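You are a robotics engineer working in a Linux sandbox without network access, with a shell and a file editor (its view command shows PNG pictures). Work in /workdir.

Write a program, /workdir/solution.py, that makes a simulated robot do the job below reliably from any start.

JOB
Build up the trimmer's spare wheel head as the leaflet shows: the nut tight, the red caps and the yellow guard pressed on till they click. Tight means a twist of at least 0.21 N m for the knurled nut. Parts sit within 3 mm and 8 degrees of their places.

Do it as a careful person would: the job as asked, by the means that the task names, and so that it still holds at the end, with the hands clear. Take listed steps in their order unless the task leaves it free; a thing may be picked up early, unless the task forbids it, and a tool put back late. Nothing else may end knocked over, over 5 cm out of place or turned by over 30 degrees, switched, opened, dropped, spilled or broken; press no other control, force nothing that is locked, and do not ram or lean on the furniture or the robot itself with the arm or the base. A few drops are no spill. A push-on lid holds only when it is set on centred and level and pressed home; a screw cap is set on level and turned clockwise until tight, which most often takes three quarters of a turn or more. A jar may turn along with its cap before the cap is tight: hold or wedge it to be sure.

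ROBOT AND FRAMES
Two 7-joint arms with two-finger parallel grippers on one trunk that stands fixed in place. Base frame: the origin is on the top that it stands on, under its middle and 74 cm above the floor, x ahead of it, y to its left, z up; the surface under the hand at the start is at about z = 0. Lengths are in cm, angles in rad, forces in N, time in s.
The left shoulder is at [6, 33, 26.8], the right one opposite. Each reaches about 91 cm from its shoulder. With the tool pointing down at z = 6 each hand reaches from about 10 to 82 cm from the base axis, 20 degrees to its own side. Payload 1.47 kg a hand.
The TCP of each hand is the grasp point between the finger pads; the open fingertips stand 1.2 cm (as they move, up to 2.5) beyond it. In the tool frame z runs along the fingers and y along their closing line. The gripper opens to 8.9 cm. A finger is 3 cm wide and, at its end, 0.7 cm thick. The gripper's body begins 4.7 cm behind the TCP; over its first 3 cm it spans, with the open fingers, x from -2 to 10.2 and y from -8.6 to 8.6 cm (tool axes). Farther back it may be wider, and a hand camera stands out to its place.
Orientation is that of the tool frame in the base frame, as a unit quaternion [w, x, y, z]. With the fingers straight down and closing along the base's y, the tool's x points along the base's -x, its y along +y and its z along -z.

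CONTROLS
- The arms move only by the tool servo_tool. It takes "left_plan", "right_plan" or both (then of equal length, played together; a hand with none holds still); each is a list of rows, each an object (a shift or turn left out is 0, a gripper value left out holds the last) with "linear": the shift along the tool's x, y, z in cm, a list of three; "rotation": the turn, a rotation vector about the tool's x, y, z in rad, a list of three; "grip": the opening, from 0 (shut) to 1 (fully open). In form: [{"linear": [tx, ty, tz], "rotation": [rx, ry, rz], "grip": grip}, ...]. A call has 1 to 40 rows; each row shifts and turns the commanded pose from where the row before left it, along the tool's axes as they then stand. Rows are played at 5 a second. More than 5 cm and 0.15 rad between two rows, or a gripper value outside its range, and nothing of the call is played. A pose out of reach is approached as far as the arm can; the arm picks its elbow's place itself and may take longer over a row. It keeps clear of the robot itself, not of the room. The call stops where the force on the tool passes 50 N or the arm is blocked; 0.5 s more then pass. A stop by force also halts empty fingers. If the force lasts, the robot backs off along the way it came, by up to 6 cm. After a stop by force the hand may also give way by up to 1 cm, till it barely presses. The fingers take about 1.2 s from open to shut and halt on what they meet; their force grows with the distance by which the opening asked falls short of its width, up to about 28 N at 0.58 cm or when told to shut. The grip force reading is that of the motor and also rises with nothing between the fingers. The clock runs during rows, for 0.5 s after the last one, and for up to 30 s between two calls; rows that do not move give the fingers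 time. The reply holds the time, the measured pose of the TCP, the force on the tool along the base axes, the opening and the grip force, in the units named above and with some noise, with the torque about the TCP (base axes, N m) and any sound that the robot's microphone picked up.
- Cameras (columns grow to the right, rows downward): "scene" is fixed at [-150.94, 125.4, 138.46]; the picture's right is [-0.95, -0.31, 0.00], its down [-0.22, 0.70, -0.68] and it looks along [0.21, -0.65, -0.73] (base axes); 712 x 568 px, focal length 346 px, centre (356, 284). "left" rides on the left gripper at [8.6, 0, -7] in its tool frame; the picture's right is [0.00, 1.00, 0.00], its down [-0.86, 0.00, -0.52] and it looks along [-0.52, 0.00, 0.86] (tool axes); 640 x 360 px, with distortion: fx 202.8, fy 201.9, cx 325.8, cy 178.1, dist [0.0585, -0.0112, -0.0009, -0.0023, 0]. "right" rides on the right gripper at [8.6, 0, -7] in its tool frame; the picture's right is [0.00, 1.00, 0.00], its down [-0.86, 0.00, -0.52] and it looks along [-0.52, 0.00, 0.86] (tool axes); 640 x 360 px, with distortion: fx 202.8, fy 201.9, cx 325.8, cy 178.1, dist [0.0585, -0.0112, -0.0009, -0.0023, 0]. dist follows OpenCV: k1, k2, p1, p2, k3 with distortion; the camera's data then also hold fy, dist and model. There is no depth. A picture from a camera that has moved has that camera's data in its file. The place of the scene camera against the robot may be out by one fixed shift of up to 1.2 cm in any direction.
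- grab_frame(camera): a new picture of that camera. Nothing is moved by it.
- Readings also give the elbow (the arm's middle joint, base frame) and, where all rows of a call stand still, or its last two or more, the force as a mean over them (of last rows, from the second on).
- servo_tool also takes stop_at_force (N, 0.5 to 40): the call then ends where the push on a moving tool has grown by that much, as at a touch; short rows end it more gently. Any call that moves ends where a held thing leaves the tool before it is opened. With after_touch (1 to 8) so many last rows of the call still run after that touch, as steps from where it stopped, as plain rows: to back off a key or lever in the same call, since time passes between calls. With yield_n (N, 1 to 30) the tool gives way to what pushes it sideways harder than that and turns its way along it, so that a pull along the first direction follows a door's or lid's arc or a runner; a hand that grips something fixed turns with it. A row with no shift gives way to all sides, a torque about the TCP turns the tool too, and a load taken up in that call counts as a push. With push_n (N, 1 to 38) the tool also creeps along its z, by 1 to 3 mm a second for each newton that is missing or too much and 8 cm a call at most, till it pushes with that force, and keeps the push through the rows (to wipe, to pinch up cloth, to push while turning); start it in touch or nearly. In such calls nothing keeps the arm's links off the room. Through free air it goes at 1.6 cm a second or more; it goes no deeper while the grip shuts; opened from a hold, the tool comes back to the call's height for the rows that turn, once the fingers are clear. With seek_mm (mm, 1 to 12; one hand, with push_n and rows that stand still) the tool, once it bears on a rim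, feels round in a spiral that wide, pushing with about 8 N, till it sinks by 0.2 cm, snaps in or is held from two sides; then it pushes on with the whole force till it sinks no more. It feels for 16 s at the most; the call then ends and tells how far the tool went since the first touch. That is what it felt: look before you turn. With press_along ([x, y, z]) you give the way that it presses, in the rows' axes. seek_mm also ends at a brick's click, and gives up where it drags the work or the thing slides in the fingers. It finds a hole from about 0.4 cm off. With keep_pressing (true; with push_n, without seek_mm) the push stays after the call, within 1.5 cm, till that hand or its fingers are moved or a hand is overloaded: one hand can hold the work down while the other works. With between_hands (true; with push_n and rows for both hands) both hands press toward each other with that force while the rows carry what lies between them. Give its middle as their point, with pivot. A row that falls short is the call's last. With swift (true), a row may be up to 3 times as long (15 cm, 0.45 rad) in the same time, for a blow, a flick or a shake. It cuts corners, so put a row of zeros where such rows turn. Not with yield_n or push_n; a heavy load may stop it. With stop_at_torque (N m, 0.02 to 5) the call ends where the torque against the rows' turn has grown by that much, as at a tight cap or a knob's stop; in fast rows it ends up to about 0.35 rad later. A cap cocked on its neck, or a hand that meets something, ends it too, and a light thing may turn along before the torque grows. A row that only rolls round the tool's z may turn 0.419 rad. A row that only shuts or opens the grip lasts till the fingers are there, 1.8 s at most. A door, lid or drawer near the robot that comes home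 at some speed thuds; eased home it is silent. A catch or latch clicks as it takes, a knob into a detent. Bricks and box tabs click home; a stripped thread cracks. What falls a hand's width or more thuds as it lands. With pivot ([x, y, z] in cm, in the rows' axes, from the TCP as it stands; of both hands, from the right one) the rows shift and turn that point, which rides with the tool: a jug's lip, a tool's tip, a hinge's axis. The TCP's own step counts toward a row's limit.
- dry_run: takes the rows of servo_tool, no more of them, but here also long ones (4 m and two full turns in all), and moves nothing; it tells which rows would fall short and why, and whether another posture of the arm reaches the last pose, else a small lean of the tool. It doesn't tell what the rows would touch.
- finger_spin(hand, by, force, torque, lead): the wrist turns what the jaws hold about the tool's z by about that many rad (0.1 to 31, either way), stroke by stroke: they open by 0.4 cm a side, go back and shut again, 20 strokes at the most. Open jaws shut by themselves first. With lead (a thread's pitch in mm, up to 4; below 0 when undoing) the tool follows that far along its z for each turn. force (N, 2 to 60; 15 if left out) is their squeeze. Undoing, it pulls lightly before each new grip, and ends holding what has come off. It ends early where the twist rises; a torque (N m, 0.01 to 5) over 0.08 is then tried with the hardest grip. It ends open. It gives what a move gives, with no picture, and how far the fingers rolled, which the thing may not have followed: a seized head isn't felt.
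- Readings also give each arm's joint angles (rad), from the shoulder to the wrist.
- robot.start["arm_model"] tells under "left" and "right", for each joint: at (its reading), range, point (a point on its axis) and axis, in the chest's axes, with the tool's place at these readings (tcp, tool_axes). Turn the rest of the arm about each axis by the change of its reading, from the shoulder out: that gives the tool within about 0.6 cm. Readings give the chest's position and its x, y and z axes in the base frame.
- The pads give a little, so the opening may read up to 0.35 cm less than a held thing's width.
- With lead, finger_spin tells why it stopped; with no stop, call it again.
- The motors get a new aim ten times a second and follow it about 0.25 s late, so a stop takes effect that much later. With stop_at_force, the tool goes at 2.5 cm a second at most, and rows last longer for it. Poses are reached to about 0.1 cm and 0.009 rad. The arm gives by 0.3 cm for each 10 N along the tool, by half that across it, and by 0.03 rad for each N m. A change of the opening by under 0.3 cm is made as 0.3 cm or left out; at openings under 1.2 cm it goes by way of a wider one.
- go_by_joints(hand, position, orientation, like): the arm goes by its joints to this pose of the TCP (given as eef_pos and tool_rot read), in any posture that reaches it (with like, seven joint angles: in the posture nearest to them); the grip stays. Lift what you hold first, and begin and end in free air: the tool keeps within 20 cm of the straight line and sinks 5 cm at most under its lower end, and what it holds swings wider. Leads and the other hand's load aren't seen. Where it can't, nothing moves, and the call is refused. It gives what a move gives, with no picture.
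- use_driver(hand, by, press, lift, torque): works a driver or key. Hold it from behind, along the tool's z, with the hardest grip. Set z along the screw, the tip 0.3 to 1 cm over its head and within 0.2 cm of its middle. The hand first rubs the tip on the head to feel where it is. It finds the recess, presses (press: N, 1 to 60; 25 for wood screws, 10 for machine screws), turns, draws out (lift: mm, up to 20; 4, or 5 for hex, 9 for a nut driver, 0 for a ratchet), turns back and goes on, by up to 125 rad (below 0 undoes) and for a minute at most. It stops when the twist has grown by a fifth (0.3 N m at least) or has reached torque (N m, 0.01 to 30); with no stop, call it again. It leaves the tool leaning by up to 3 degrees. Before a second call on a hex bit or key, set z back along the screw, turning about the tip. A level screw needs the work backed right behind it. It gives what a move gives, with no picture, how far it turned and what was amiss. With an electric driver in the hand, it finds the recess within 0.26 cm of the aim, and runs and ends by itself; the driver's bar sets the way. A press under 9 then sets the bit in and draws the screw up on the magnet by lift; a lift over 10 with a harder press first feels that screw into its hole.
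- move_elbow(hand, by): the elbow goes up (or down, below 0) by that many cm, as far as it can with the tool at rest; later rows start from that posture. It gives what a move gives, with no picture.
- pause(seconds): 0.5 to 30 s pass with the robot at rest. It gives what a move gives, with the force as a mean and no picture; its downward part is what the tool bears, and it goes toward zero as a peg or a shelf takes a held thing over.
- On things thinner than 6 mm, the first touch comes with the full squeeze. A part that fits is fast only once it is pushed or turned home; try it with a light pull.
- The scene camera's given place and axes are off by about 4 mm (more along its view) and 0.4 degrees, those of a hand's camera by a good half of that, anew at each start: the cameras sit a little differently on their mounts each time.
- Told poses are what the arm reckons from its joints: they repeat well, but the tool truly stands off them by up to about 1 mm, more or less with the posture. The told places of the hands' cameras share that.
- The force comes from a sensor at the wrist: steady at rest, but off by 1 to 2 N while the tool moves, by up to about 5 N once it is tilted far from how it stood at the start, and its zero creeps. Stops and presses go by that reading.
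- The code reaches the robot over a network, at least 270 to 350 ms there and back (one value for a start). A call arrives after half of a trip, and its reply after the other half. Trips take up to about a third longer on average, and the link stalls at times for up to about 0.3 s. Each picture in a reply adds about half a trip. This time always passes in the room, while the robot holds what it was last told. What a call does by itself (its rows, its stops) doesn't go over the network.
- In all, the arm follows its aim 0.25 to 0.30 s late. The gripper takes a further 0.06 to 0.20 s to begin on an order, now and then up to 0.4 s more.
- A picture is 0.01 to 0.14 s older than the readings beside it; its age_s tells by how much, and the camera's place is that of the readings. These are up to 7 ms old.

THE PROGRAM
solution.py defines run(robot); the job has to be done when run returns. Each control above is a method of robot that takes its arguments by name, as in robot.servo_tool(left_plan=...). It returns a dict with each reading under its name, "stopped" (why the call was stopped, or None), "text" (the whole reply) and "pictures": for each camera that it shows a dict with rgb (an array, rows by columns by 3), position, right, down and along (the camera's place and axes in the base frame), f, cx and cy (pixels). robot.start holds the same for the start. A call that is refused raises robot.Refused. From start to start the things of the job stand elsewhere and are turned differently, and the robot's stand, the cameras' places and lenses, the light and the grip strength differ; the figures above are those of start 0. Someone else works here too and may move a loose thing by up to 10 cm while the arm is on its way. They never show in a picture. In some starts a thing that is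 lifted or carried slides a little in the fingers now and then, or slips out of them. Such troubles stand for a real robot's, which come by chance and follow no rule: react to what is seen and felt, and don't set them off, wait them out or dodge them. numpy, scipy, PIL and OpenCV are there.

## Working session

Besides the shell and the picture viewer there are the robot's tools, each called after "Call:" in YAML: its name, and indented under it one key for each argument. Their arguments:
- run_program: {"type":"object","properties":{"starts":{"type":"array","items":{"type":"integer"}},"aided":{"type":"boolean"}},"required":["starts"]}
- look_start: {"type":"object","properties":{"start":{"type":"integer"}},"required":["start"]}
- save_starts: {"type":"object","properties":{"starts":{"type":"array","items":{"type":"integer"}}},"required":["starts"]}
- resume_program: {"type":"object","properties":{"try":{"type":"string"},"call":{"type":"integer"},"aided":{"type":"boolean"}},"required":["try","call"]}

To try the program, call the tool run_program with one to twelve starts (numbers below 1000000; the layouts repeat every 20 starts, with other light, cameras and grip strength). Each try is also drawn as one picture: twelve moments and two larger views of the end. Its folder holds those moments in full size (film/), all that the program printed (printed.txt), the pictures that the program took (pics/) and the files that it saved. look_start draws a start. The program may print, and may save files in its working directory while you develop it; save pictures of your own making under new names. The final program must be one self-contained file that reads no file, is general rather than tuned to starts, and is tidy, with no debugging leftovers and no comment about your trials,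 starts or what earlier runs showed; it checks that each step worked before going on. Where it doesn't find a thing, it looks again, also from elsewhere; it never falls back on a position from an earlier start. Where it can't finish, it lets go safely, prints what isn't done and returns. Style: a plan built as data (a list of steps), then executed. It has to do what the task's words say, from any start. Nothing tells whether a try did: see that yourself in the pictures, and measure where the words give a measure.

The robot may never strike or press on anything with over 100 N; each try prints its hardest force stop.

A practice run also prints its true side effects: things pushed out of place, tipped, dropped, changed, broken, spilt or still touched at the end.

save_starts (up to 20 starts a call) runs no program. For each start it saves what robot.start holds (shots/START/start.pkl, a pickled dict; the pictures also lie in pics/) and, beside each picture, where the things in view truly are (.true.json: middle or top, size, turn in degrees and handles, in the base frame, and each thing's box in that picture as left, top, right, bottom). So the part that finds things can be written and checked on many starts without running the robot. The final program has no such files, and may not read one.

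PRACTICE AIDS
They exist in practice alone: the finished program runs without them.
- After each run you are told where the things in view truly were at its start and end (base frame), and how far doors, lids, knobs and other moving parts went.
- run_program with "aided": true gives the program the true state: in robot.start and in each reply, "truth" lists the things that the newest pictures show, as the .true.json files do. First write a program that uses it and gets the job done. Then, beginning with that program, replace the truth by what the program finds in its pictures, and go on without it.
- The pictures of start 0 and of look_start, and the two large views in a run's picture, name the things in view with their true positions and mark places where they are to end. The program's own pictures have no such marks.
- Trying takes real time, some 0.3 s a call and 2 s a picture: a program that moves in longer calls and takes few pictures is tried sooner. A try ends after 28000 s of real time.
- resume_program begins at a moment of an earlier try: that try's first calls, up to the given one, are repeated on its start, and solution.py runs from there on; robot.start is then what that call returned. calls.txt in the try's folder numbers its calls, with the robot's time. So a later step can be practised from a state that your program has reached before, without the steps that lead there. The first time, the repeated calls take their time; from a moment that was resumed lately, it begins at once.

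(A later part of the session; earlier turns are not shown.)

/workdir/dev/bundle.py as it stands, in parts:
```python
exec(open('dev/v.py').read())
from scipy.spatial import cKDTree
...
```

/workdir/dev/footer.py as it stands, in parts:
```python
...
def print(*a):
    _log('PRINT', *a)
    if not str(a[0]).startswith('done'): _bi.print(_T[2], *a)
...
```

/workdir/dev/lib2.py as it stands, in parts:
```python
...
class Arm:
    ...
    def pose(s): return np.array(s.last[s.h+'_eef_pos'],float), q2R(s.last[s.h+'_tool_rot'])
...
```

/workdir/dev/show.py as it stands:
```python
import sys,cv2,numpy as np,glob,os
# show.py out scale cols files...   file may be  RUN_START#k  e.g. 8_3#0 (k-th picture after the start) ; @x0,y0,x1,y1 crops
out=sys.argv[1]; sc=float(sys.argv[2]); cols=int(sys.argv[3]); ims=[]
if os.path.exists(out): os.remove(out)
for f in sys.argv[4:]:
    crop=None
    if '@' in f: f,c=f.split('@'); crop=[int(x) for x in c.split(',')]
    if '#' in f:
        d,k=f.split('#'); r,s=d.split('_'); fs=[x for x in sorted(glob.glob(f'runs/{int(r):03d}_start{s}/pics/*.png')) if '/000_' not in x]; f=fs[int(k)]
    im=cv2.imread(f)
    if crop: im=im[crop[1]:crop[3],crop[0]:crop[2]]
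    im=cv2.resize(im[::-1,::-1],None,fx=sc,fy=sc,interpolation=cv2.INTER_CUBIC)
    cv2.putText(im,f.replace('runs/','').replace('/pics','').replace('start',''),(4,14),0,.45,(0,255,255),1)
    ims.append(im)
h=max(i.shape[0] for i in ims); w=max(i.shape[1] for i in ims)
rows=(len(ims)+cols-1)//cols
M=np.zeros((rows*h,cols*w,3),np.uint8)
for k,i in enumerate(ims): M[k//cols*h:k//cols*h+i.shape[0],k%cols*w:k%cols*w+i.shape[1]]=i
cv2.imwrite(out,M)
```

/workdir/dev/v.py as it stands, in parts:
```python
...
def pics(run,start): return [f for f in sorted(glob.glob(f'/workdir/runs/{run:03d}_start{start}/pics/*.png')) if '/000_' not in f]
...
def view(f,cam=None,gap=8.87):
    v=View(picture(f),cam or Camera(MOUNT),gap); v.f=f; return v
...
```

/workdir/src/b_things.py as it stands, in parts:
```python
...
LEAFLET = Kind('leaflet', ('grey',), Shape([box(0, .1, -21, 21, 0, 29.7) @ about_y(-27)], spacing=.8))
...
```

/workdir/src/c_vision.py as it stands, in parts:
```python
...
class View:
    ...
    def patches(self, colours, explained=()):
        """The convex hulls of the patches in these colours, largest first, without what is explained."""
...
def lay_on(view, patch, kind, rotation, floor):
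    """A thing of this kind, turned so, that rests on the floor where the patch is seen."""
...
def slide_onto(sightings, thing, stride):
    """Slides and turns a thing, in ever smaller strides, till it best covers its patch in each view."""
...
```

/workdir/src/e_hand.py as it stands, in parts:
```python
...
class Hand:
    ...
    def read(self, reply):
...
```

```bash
            lean = .1 if kind is SHIELD else .01
            thing, support = refit(views, reading, [.3, .3, .2, lean, lean, .1], (6, 4, 2.5, 1.5, 1.5), others)
            thing.score = np.sqrt(support) * min(view.fill(thing) for view in views)
            fits.append(thing)
        best = max(fits, key=lambda thing: thing.score)
        if best.score < .4:
            return None
        self.bench.loose = [thing for thing in self.bench.loose if not clash(views[-1], thing, best)] + [best]
        return best

    def close_on(self, hand, thing, grasp, views):
        """Takes the part, after a last look between the open fingers. Returns whether it is held."""
        self.travel(hand, backed(grasp.pose, 5), grasp.gap)
        hand.go(backed(grasp.pose, 3))
        touched = hand.feel_to(grasp.pose, .4)
        view = hand.look()
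        seen, support = refit([view], thing, [.1, .1, .03, 0, 0, .01])
        if touched and length(hand.pose.p - grasp.pose.p) > .3 or support < .25 or length(seen.pose.p - thing.pose.p) > .3:
            hand.go(backed(grasp.pose, 6))
            return False
        self.bench.loose.remove(thing)
        thing = refit(views + [view], thing, [.1, .1, .1, .003, .003, .02], (2, 1.5))[0]
        hand.set_gap(0)
        width = thing.kind.grip.width
        if not max(width - .5, .1) < hand.gap < width + .25:
            hand.set_gap(grasp.gap)
            hand.go(backed(grasp.pose, 6))
            self.bench.loose.append(thing)
            return False
        hand.load = Thing(thing.kind, centred(hand.pose.inverse() @ thing.pose, thing.kind))
        hand.go(hand.pose.raised(1.5), .5)
        return True

    def take(self, kind):
        """Returns the hand that holds a part of this kind, upright and ready to be set on."""
        for _ in range(10):
            thing = self.find(kind)
            hands = sorted(self.hands, key=lambda hand: length(thing.middle[:2] - hand.shoulder))
            hand, grasp = next(((hand, grasp) for hand in hands if (grasp := self.plan_grasp(hand, thing))), (None, None))
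            if not grasp:
                hand = hands[0]
                over = tool_pose(thing.middle + UP * 14 + about_z(hand.bearing(thing.pose)) @ (4, 0, 0), hand.bearing(thing.pose) + 180)
            else:
                over = backed(grasp.pose, 6)
            found, views = self.inspect(hand, thing, over)
            if not found:
                self.bench.loose = [other for other in self.bench.loose if other is not thing]
                continue
            grasp = self.plan_grasp(hand, found)
            if grasp and self.close_on(hand, found, grasp, views):
                if grasp.final:
                    return hand
                self.set_down(hand)
        raise Trouble(f'the {kind.name} could not be taken')

    def set_down(self, hand):
        """Stands the held part on a free spot, as upright as the hand can hold it there."""
        load, things = hand.load, self.bench.obstacles()
        up = load.pose.R[:, 2]
        upright = np.degrees(np.arctan2(-up[0], -up[2]))
        upright = -180 if abs(upright) > 150 else upright
        gap = round(hand.gap + 1.6, 1)
        spots = [spot for _, spot in zip(range(60), self.bench.free_spots(hand.shoulder, hand.pose.p))]
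        for pitch in np.linspace(np.clip(upright, -70, 35), 0, 15):
            winds = (90, 60, 270, 300) if pitch < -35 else range(45, 345, 45)
            for spot in spots:
                for wind in sorted(winds, key=lambda wind: abs(wind - hand.wind(hand.pose))):
                    pose = tool_pose((0, 0, 0), heading(spot[:2] - hand.shoulder) + wind, pitch)
                    part = Thing(load.kind, pose @ load.pose)
                    pose = pose.shifted(spot - [*part.middle[:2], part.corners[:, 2].min()])
                    if hand.suits(pose) and not collides(hand_shape(gap, .05, .15), pose, things) \
                            and not collides(hand_shape(gap, 1.), pose.raised(1.), things):
                        way = self.route(hand, pose.raised(2.5), gap)
                        if way and hand.reaches(way + [pose]):
                            self.travel(hand, pose.raised(2.5))
                            hand.go(pose.raised(.8), .6)
                            hand.feel_to(pose.raised(-.4))
                            part = hand.release(.8)
                            hand.go(backed(hand.pose, 3).raised(3), 1.)
                            if part.pose.tilt < 48:
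                                part.pose = level(*part.pose.p[:2], spot[2], part.pose.yaw)
                            self.bench.loose.append(part)
                            return
        raise Trouble(f'no place to set the {load.kind.name} down')

    # ------------------------------------------------------------ setting a part on

    def plan_placing(self, hand, step):
        """The seat turned as suits the hand, and how far over it the fingers have to let go."""
        load, things, choices = hand.load, self.bench.obstacles(), []
        for yaw in range(0, 360, 15) if load.kind.round else [0]:
            seat = step.seat @ level(0, 0, 0, yaw - (attitude(load.pose.inverse())[0] if load.kind.round else 0))
            pose = self.bench.casting.pose @ seat @ load.pose.inverse()
            for drop in np.arange(0, 1.2, .1):
                room = self.room(pose.raised(drop), load.kind.grip.width, things) if hand.suits(pose) else None
                if room is not None:
                    cost = 3 * drop + .4 * room + abs(hand.wind(pose) - hand.wind(hand.pose)) / 400 + abs(hand.wind(pose) - 180) / 300
                    choices.append((cost, seat, drop, min(ROOM[room][0], .4)))
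                    break
        if not choices:
            raise Trouble(f'no room for the hand to set the {load.kind.name} on')
        return min(choices, key=lambda choice: choice[0])[1:]

    def check_hold(self, hand):
        """Looks at the casting and the held part, and corrects their places. Returns whether the part is still held true."""
        view, bench = hand.look(), self.bench
        held, support = refit([view], hand.held, [.1, .03, .03, .01, .05, .01], (6, 4, 2.5, 1.5, 1.5), axes=hand.pose.R)
        casting, sure = refit([view], bench.casting, [.1, .1, .03, .001, .001, .004], others=[held, *bench.fitted])
        if sure < .3:
            raise Trouble('the casting is not where it was')
        change = casting.pose @ bench.casting.pose.inverse()
        for thing in (bench.casting, *bench.fitted):
            thing.pose = change @ thing.pose
        slide = length(held.pose.p - hand.held.pose.p)
        lean = np.degrees(length(np.cross(held.pose.R[:, 2], hand.held.pose.R[:, 2])))
        hand.load.pose = hand.pose.inverse() @ held.pose
        return support > .25 and slide < .25 and lean < 5

    def set_on(self, hand, step):
        """Lowers the held part onto its pins and lets go. Returns whether it went on."""
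        seat, drop, slack = self.plan_placing(hand, step)

        def tool(height):
            return self.bench.casting.pose @ seat.raised(height) @ hand.load.pose.inverse()

        hover = HOVER - seat.p[2]
        self.travel(hand, tool(hover + 2))
        for _ in range(3):
            hand.go(tool(hover + .3), 1.)
            if not self.check_hold(hand):
                break
            hand.settle(tool(hover), .02)
            hand.feel_to(tool(drop - .15 * (not drop)))
            if step.kind is NUT:
                return True
            if hand.pose.p[2] > tool(drop).p[2] + .25:
                hand.servo([{}] * 3, push_n=10, seek_mm=4)
            if hand.pose.p[2] < tool(drop).p[2] + .25:
                hand.release(slack)
                return True
            hand.go(hand.pose.raised(tool(hover + .3).p[2] - hand.pose.p[2]), .3)
        hand.go(hand.pose.raised(2))
        self.set_down(hand)
        return False

    def press_home(self, hand, step):
        """Presses on the part with the shut fingertips, ever harder, till it clicks."""
        top = step.kind.shape.corners[:, 2].max()
        spot = self.bench.casting.pose @ step.seat
        tips = spot((*step.kind.grip.tips[:2], top))
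        pose = backed(tool_pose(tips, attitude(hand.pose)[0]), fingertip(0))
        hand.go(hand.pose.raised(pose.p[2] + 1.6 - hand.pose.p[2]), 1.)
        hand.set_gap(0)
        hand.settle(pose.raised(1.2), .06)
        hand.feel_to(pose.raised(-.5))
        for force in (20, 30, 38):
            if not hand.clicked:
                hand.servo([{}] * 5, push_n=force)
        if not hand.clicked:
            hand.move(hand.pose.raised(-2), .1, stop_at_force=40)
        return hand.clicked

    def screw_tight(self, hand, step):
        hand.load = None
        for _ in range(8):
            reply = hand.read(self.robot.finger_spin(hand=hand.name, by=20, force=15, torque=.3, lead=1.))
            if 'rose to the torque' in reply['text']:
                return True
        return False

    def check_seat(self, hand, step):
        """Lifts the hand and looks whether the part sits at its place."""
        hand.go(hand.pose.raised(13.5 - hand.pose.p[2]), 1.)
        hand.set_gap(FULL_GAP)
        view, bench = hand.look(), self.bench
        expected = Thing(step.kind, bench.casting.pose @ step.seat)
        seen, support = refit([view], expected, [.02, .02, .3, .02, .02, .01], (6, 4, 2.5, 1.5), [bench.casting, *bench.fitted])
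        if support > .25 and abs(seen.pose.p[2] - expected.pose.p[2]) < .25 and seen.pose.tilt < 6:
            bench.fitted.append(expected)
            return True
        bench.note(view)
        return False

    def do(self, step):
        for _ in range(8):
            try:
                hand = self.take(step.kind)
                hand.clicked = False
                if self.set_on(hand, step):
                    fast = getattr(self, step.fasten)(hand, step) if step.fasten else True
                    if self.check_seat(hand, step) and fast:
                        return
            except Dropped as trouble:
                print(f'{trouble}; looking for it')
                hand = self.at_work
                hand.go(hand.pose.raised(max(0, 16 - hand.pose.p[2])), gap=FULL_GAP)
                hand.set_gap(FULL_GAP)
                self.bench.note(hand.look())
        raise Trouble(f'the {step.kind.name} would not go on')

    def finish(self):
        """Sets down what is held and takes the hands clear."""
        hand = self.at_work
        if hand.load:
            self.set_down(hand)
        self.travel(hand, tool_pose((29, 48 * hand.side, 24), 90 * hand.side))


def centred(pose, kind):
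    """A part's pose in the tool's frame once the shutting fingers have squared and centred it."""
    across = pose.R @ about_z(kind.grip.yaw)[:, 1]
    if kind.round:
        across = np.array([0, 1, 0]) - pose.R[1, 2] * pose.R[:, 2]
    across = across / length(across) * np.sign(across[1])
    point = pose(kind.grip.tips)
    R = turn(np.cross(across, (0, 1, 0))) @ pose.R
    return Pose(point * [1, 0, 1] - R @ kind.grip.tips, R)


PLAN = [
    Step('bush on the left spindle', BUSH, level(*LEFT_SPINDLE, DECK)),
    Step('bush on the right spindle', BUSH, level(*RIGHT_SPINDLE, DECK)),
    Step('dust shield over the bushes, lip at the back', SHIELD, level(.88, -.272, 4.9)),
    Step('feed wheel on the left bush', FEED_WHEEL, level(*LEFT_SPINDLE, 5.1)),
    Step('pinch wheel on the right bush', PINCH_WHEEL, level(*RIGHT_SPINDLE, 5.1)),
    Step('red cap pressed on the left spindle', CAP, level(*LEFT_SPINDLE, 6.6), 'press_home'),
    Step('red cap pressed on the right spindle', CAP, level(*RIGHT_SPINDLE, 6.6), 'press_home'),
    Step('edge guide on stud and dowel, point to the wheels', GUIDE, level(-4.59, -.57, DECK)),
    Step('knurled nut tight on the stud', NUT, level(*STUD, 6.2), 'screw_tight'),
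    Step('yellow guard pressed on the rear pins', GUARD, level(3.07, 0, DECK), 'press_home'),
]


def run(robot):
    fitter, todo = Fitter(robot), list(PLAN)
    try:
        fitter.survey()
        while todo:
            fitter.do(todo[0])
            print('done:', todo.pop(0).what)
    except (Trouble, robot.Refused) as trouble:
        print(f'stopped: {trouble}')
        print('not done:', '; '.join(step.what for step in todo))
    fitter.finish()
E
cat > dev/footer.py <<'E'


# ================================================================ DEV LOGGING
import json as _json, time as _time, traceback as _tb, builtins as _bi, pickle as _pk
np.set_printoptions(precision=3, suppress=True, linewidth=250)
_LOG = open('log.txt', 'w'); _T = [0., None, 0, [], {}]
def _log(*a): _bi.print(f'[{_T[2]:3d} {_T[0]:6.1f}]', *a, file=_LOG, flush=True)
def print(*a):
    _log('PRINT', *a)
    if not str(a[0]).startswith('done'): _bi.print(_T[2], *a)
def _s(x):
    if isinstance(x, Pose):
        if x.R[2, 2] < -.2 and getattr(x, 'tool', True):
            yaw, lean = attitude(x); return f'T({x.p.round(2)} y{yaw:.1f} l{np.degrees(lean[:2]).round(1)})'
        return f'P({x.p.round(3)} y{x.yaw:.1f} t{x.tilt:.1f})'
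    if isinstance(x, Thing): return f'<{x.kind.name} {x.pose.p.round(3)} y{x.pose.yaw:.1f} t{x.pose.tilt:.1f} s{x.score:.2f}>'
    if isinstance(x, Grasp): return f'G({_s(x.pose)} gap{x.gap:.1f} {x.final} c{x.cost:.1f})'
    if isinstance(x, (Hand, Kind)): return x.name
    if isinstance(x, Step): return x.what[:25]
    if isinstance(x, View): return f'v{x.n}'
    if isinstance(x, (list, tuple)): return '[' + ' '.join(_s(i) for i in x[:12]) + ']'
    if isinstance(x, (float, np.floating)): return f'{x:.3f}'
    if isinstance(x, Shape) or callable(x): return '_'
    return str(x)
class _Proxy:
    def __init__(s, r): s.r = r; s.start = r.start; s.Refused = r.Refused
    def __getattr__(s, name):
        def call(**k):
            _T[2] += 1
            r = getattr(s.r, name)(**k)
            _T[0] = r.get('time', _T[0]); h = 'left' if 'left_plan' in k or 'left' in k.values() else 'right'
            if r.get('truth'):
                _T[3].append((_T[2], _T[0], h, r.get(h + '_eef_pos'), r.get(h + '_tool_rot'), r.get(h + '_finger_gap'), [(t['name'], t['centre'], t['yaw'], t['tilt']) for t in r['truth']]))
            extra = [l[:260] for l in r['text'].split('\n') if not l.startswith(('time', 'left_', 'right_', 'chest', 'left joint', 'right joint', 'head'))]
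            if name == 'dry_run':
                if 'every row' not in r['text']: _log('   dry', extra)
            elif name != 'grab_frame':
                w, x, y, z = r[h + '_tool_rot']; P = Pose(r[h + '_eef_pos'], Rotation.from_quat([x, y, z, w]).as_matrix())
                _log('  ', h[0], name[:5], len(k.get(h + '_plan', '')), {a: b for a, b in k.items() if 'plan' not in a} or '', _s(P), 'F', r[h + '_contact_force'], 'gap', r[h + '_finger_gap'], 'j7', r[h + '_joint angles'][6], extra or '')
            return r
        return call
def _wrap(owner, name, after=None):
    f = owner[name] if isinstance(owner, dict) else getattr(owner, name)
    def g(*a, **k):
        b = a if isinstance(owner, dict) else a[1:]
        _log('>', name, _s(b)); t = _time.process_time(); r = f(*a, **k)
        _log('<', name, _s(r), f'cpu{_time.process_time() - t:.1f}', after(*a) if after else ''); return r
    if isinstance(owner, dict): owner[name] = g
    else: setattr(owner, name, g)
_look = Hand.look
def _l(self):
    v = _look(self); v.n = _T[2]; _T[4][v.n] = dict(h=self.name, gap=self.gap, err=self.camera.error, mount=(self.camera.mount.p, self.camera.mount.R), tint=self.camera.bench_tint,
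        load=self.load and (self.load.kind.name, self.load.pose.p, self.load.pose.R), things=[(t.kind.name, t.pose.p, t.pose.R, t in _F[0].bench.fitted) for t in _F[0].bench.things]); _log('   look'); return v
Hand.look = _l
_F = []
_init = Fitter.__init__
def _i(self, r): _init(self, r); _F.append(self)
Fitter.__init__ = _i
for _n in 'find plan_grasp inspect close_on set_down plan_placing check_hold set_on press_home screw_tight check_seat do'.split():
    if hasattr(Fitter, _n): _wrap(Fitter, _n)
_wrap(Fitter, 'calibrate', lambda s, h: (h.camera.error, _s(s.bench.casting)))
_note = Bench.note
def _n2(self, view):
    t = _time.process_time(); r = _note(self, view); _log('   note', f'cpu{_time.process_time() - t:.1f}', ' '.join(f'{t.kind.name.split()[-1 if "wheel" not in t.kind.name else 0]}{t.middle[:2].round(1)}t{t.pose.tilt:.0f}s{t.score:.2f}' for t in self.boards + self.loose)); return r
Bench.note = _n2
_refit = refit
def refit(views, thing, *a, **k):
    r = _refit(views, thing, *a, **k)
    import sys
    c = sys._getframe(1).f_code.co_name
    if c in ('best_reading', 'close_on', 'check_hold', 'check_seat', 'see_load', 'see_casting'):
        ax = k.get('axes', np.eye(3))
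        _log('     refit', c, _s(r[0]), 'd', ax.T @ (r[0].pose.p - thing.pose.p), np.degrees(ax.T @ turn_vector(r[0].pose.R @ thing.pose.R.T)).round(1), f'sup{r[1]:.2f}', 'fill', [round(v.fill(r[0]), 2) for v in views])
    return r
_run = run
def run(robot):
    try: _run(_Proxy(robot))
    except Exception: _log(_tb.format_exc()); _bi.print(_tb.format_exc()[-600:])
    _pk.dump((_T[3], _T[4]), open('dev.pkl', 'wb')); _bi.print('end at call', _T[2], 'time', _T[0], 'cpu', round(_time.process_time()))
E
cat > build.sh <<'E'
#!/bin/bash
cd /workdir; cat src/[a-z]_*.py > solution.py
if [ "$1" != final ]; then cat dev/footer.py >> solution.py; fi
python -c "import ast;ast.parse(open('/workdir/solution.py').read())" && wc -l solution.py
E
chmod +x build.sh; ./build.sh; python -c "import solution"
```

```text
1376 solution.py
```

Call:
run_program:
  starts: [0,3,7]
  aided: true

```text
start 0: the program ran to its end; ended at 19 s after 11 calls; force stops 0; side effects: none; picture: runs/012_start0/film.png
truly, at the start (base frame, cm): flanged bush middle [36.6, -26.3, 1.9], turned -84.0 degrees; dust shield middle [35.9, 30.3, 2.6], turned 82.0 degrees; spare feed wheel middle [36.1, -20.2, 1.5], turned -166.0 degrees; spare pinch wheel middle [36.2, -15.0, 1.5], turned -94.0 degrees; edge guide middle [28.5, 29.9, 1.7], turned 104.0 degrees; spindle cap middle [28.5, 38.7, 1.7], turned 148.0 degrees; knurled nut middle [29.9, -20.0, 1.7], turned -94.0 degrees; finger guard middle [35.2, 42.3, 3.1], turned -92.0 degrees; wheel board middle [30.3, -20.6, 0.5], turned -94.0 degrees; wheel head leaflet middle [59.8, 8.2, 13.3], turned -91.0 degrees; head casting middle [33.0, 7.0, 3.7], turned -90.0 degrees; guard board middle [30.2, 36.3, 0.8], turned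 -92.0 degrees
truly, at the end (base frame, cm): flanged bush middle [36.6, -26.3, 1.9], turned -84.0 degrees; dust shield middle [35.9, 30.3, 2.6], turned 82.0 degrees; spare feed wheel middle [36.1, -20.2, 1.5], turned -166.0 degrees; spare pinch wheel middle [36.2, -15.0, 1.5], turned -94.0 degrees; edge guide middle [28.5, 29.9, 1.7], turned 104.0 degrees; spindle cap middle [27.5, -15.3, 1.7], turned -151.0 degrees; knurled nut middle [29.9, -20.0, 1.7], turned -94.0 degrees; finger guard middle [35.2, 42.3, 3.1], turned -92.0 degrees; guard board middle [30.2, 36.3, 0.8], turned -92.0 degrees; wheel board middle [30.3, -20.6, 0.5], turned -94.0 degrees
9 stopped: the leaflet was not found
9 not done: bush on the left spindle; bush on the right spindle; dust shield over the bushes, lip at the back; feed wheel on the left bush; pinch wheel on the right bush; red cap pressed on the left spindle; red cap pressed on the right spindle; edge guide on stud and dowel, point to the wheels; knurled nut tight on the stud; yellow guard pressed on the rear pins
end at call 11 time 19.3 cpu 1

start 3: the program ran to its end; ended at 59 s after 31 calls; force stops 0; side effects: none; picture: runs/012_start3/film.png
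truly, at the start (base frame, cm): dust shield middle [33.0, 26.9, 2.6], turned -88.0 degrees; spare feed wheel middle [20.3, -23.7, 1.5], turned -4.0 degrees; spare pinch wheel middle [32.9, -21.8, 1.5], turned 8.0 degrees; edge guide middle [21.3, 29.5, 1.7], turned -88.0 degrees; spindle cap middle [24.3, -30.3, 1.7], turned -10.0 degrees; spindle cap middle [23.8, 34.7, 1.7], turned -112.0 degrees; knurled nut middle [25.3, -22.5, 1.7], turned 168.0 degrees; finger guard middle [29.2, 37.1, 3.1], turned -177.0 degrees; wheel board middle [27.0, -26.5, 0.5], turned -90.0 degrees; wheel head leaflet middle [53.5, -1.3, 13.3], turned -90.0 degrees; head casting middle [28.0, 2.0, 3.7], turned -90.0 degrees; guard board middle [27.1, 31.2, 0.8], turned -88.0 degrees
truly, at the end (base frame, cm): dust shield middle [33.0, 26.9, 2.6], turned -88.0 degrees; spare feed wheel middle [20.3, -23.7, 1.5], turned -4.0 degrees; spare pinch wheel middle [32.9, -21.8, 1.5], turned 8.0 degrees; edge guide middle [21.3, 29.5, 1.7], turned -88.0 degrees; spindle cap middle [23.8, 34.7, 1.7], turned -112.0 degrees; knurled nut middle [25.3, -22.5, 1.7], turned 168.0 degrees; finger guard middle [29.2, 37.1, 3.1], turned -177.0 degrees; guard board middle [27.1, 31.2, 0.8], turned -88.0 degrees; wheel board middle [27.0, -26.5, 0.5], turned -90.0 degrees
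31 stopped: no free way for the left hand
31 not done: bush on the left spindle; bush on the right spindle; dust shield over the bushes, lip at the back; feed wheel on the left bush; pinch wheel on the right bush; red cap pressed on the left spindle; red cap pressed on the right spindle; edge guide on stud and dowel, point to the wheels; knurled nut tight on the stud; yellow guard pressed on the rear pins
end at call 31 time 58.8 cpu 3

start 7: the program ran to its end; ended at 18 s after 10 calls; force stops 0; side effects: none; picture: runs/012_start7/film.png
truly, at the start (base frame, cm): flanged bush middle [17.3, 25.0, 1.0], turned -137.0 degrees; flanged bush middle [33.6, -18.9, 1.9], turned -109.0 degrees; dust shield middle [37.7, 31.0, 2.6], turned -90.0 degrees; spare feed wheel middle [29.8, -26.3, 1.5], turned 163.0 degrees; spare pinch wheel middle [28.5, -20.6, 1.5], turned -55.0 degrees; edge guide middle [25.9, 41.5, 1.7], turned 0.0 degrees; spindle cap middle [38.5, -19.8, 1.7], turned 107.0 degrees; spindle cap middle [31.7, 33.5, 1.7], turned -120.0 degrees; knurled nut middle [37.9, -26.2, 1.7], turned -3.0 degrees; finger guard middle [36.7, 41.7, 3.1], turned -90.0 degrees; head casting middle [33.0, 7.0, 3.7], turned -90.0 degrees; wheel board middle [33.5, -24.5, 0.5], turned -105.0 degrees; wheel head leaflet middle [59.6, 8.1, 13.3], turned -89.0 degrees; guard board middle [32.0, 35.5, 0.8], turned -90.0 degrees
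truly, at the end (base frame, cm): flanged bush middle [17.3, 25.0, 1.0], turned -137.0 degrees; flanged bush middle [33.6, -18.9, 1.9], turned -109.0 degrees; dust shield middle [37.7, 31.0, 2.6], turned -90.0 degrees; spare feed wheel middle [29.8, -26.3, 1.5], turned 163.0 degrees; spare pinch wheel middle [28.5, -20.6, 1.5], turned -55.0 degrees; edge guide middle [25.9, 41.5, 1.7], turned 0.0 degrees; spindle cap middle [38.5, -19.8, 1.7], turned 107.0 degrees; spindle cap middle [31.7, 33.5, 1.7], turned -120.0 degrees; knurled nut middle [37.9, -26.2, 1.7], turned -3.0 degrees; finger guard middle [36.7, 41.7, 3.1], turned -90.0 degrees; guard board middle [32.0, 35.5, 0.8], turned -90.0 degrees; wheel board middle [33.5, -24.5, 0.5], turned -105.0 degrees
9 stopped: the leaflet was not found
9 not done: bush on the left spindle; bush on the right spindle; dust shield over the bushes, lip at the back; feed wheel on the left bush; pinch wheel on the right bush; red cap pressed on the left spindle; red cap pressed on the right spindle; edge guide on stud and dowel, point to the wheels; knurled nut tight on the stud; yellow guard pressed on the rear pins
end at call 10 time 18.3 cpu 1
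```

```bash
cd /workdir; ls runs/012_start0 runs/012_start0/pics | head -30; head -20 runs/012_start0/log.txt | cut -c1-220; tail -22 runs/012_start3/log.txt | cut -c1-260; cat > /tmp/t.py <<'E'
exec(open('dev/v.py').read())
for f in pics(12,0)[:2]+pics(12,7)[:1]:
    v=view(f)
    for patch in v.patches(LEAFLET.colours)[:3]:
        g=lay_on(v,patch,LEAFLET,np.eye(3),0); g2=slide_onto([(v,patch)],g,8); print(cv2.contourArea(patch),g.pose.p,g.score,g2.pose.p,g2.pose.yaw,g2.score)
E
python /tmp/t.py; python dev/show.py /tmp/a.png .8 3 12_0#0 12_0#1 12_7#0
```

```text
runs/012_start0:
calls.txt
dev.pkl
film
film.png
log.txt
pics
printed.txt
solution.py

runs/012_start0/pics:
000_left.json
000_left.png
000_right.json
000_right.png
000_scene.json
000_scene.png
006_left.json
006_left.png
008_left.json
008_left.png
011_left.json
011_left.png
[  1    1.5]    r servo 4  T([ 30.98 -13.51  26.69] y0.1 l[-0.1 -0.1]) F [0.1, 0.2, 0.0] gap 8.87 j7 -2.351 
[  2    3.4]    l servo 4  T([30.97 24.26 33.07] y0.0 l[ 0.  -0.1]) F [-0.3, 0.1, 0.1] gap 8.87 j7 -2.417 
[  3    6.9]    r servo 13  T([ 28.98 -48.06  24.05] y-90.3 l[-0.3  0.2]) F [-0.1, 0.3, 0.0] gap 8.87 j7 -1.721 
[  4    8.8]    l servo 5  T([30.94  2.94 26.04] y-0.1 l[  0.  -24.5]) F [-0.6, -0.2, 0.2] gap 8.87 j7 -1.833 
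[  5    8.8]    look
[  6   11.0]    l servo 3  T([31.02 15.07 25.98] y0.2 l[ -0.2 -25.5]) F [-0.6, 0.1, 0.4] gap 8.87 j7 -2.012 
[  7   11.0]    look
[  8   13.6]    l servo 6  T([30.97 -9.08 25.89] y0.1 l[  0.3 -24.7]) F [-0.1, -0.2, -0.1] gap 8.87 j7 -1.709 
[  9   13.6]    look
[  9   13.6] PRINT stopped: the leaflet was not found
[  9   13.6] PRINT not done: bush on the left spindle; bush on the right spindle; dust shield over the bushes, lip at the back; feed wheel on the left bush; pinch wheel on the right bush; red cap pressed on the left spin
[ 10   18.2]    l servo 16  T([29.28 48.16 23.87] y89.6 l[-0.2  0.3]) F [-0.2, -0.1, -0.1] gap 8.87 j7 -1.567 
[ 11   19.3]    l servo 1  T([29.03 47.91 23.92] y90.0 l[-0.2  0.1]) F [-0.3, -0.1, -0.2] gap 8.87 j7 -1.557 
[ 20   40.0]    r servo 1  T([30.03  1.98 13.48] y-0.2 l[-0.2  0.2]) F [0.2, -0.3, -0.3] gap 8.88 j7 -2.159 
[ 21   40.0]    look
[ 22   44.1]    r servo 13  T([27.91 -0.01 13.51] y-89.8 l[0.2 0.2]) F [0.1, 0.0, -0.1] gap 8.88 j7 -0.518 
[ 23   44.1]    look
[ 24   48.1]    r servo 13  T([25.89  1.93 13.54] y179.9 l[-0.1 -0.1]) F [0.2, 0.0, -0.2] gap 8.88 j7 1.086 
[ 25   48.1]    look
[ 25   48.1] < calibrate None cpu0.3 (array([ 0.063,  0.107, -0.087, -0.003, -0.002, -0.002]), '<head casting [28.111  2.011  0.   ] y0.1 t0.0 s1.00>')
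[ 26   52.3]    r servo 13  T([ 31.01 -12.02  24.  ] y-90.2 l[0.2 0. ]) F [0.2, 0.4, -0.1] gap 8.88 j7 -0.504 
[ 27   52.3]    look
[ 27   52.3]    note cpu0.3 board[27.1 31.1]t0s0.45 board[ 27.2 -26.6]t0s0.86 bush[11.5  9.6]t0s0.69 shield[33.  26.8]t1s0.72 feed[ 20.4 -23.7]t0s0.74 pinch[ 33.1 -21.8]t0s0.67 cap[ 24.4 -30.5]t0s0.70 cap[23.7 34.7]t0s0.72 guide[21.2 29.4]t0s0.78 nut[ 25.5 -22
[ 28   55.0]    r servo 4  T([ 30.97 -29.97  23.91] y-90.2 l[-0.1  0.1]) F [0.4, -0.1, 0.0] gap 8.88 j7 -0.782 
[ 29   55.0]    look
[ 29   55.0]    note cpu0.2 board[27.1 31.1]t0s0.45 board[ 27.2 -26.6]t0s0.86 bush[11.5  9.6]t0s0.69 bush[ 20.4 -33.5]t0s0.44 shield[33.  26.8]t1s0.72 feed[ 20.4 -23.7]t0s0.74 pinch[ 33.1 -21.8]t0s0.69 cap[ 24.4 -30.3]t0s0.77 cap[23.7 34.7]t0s0.72 guide[21.2 2
[ 29   55.0] > do [bush on the left spindle]
[ 29   55.0] > find [flanged bush]
[ 29   55.0] < find <flanged bush [11.548  9.628  0.   ] y6.2 t0.0 s0.69> cpu0.0 
[ 29   55.0] > plan_grasp [left <flanged bush [11.548  9.628  0.   ] y6.2 t0.0 s0.69>]
[ 30   55.0] < plan_grasp G(T([11.55  9.63  3.22] y21.2 l[0. 0.]) gap2.9 True c0.5) cpu0.5 
[ 30   55.0] > inspect [left <flanged bush [11.548  9.628  0.   ] y6.2 t0.0 s0.69> T([11.55  9.63  9.22] y21.2 l[0. 0.])]
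[ 31   58.8]    r servo 5  T([ 29.12 -48.06  23.98] y-89.6 l[0. 0.]) F [0.1, 0.1, -0.2] gap 8.88 j7 -1.218 
[ 31   58.8] PRINT stopped: no free way for the left hand
[ 31   58.8] PRINT not done: bush on the left spindle; bush on the right spindle; dust shield over the bushes, lip at the back; feed wheel on the left bush; pinch wheel on the right bush; red cap pressed on the left spindle; red cap pressed on the right spindl
```

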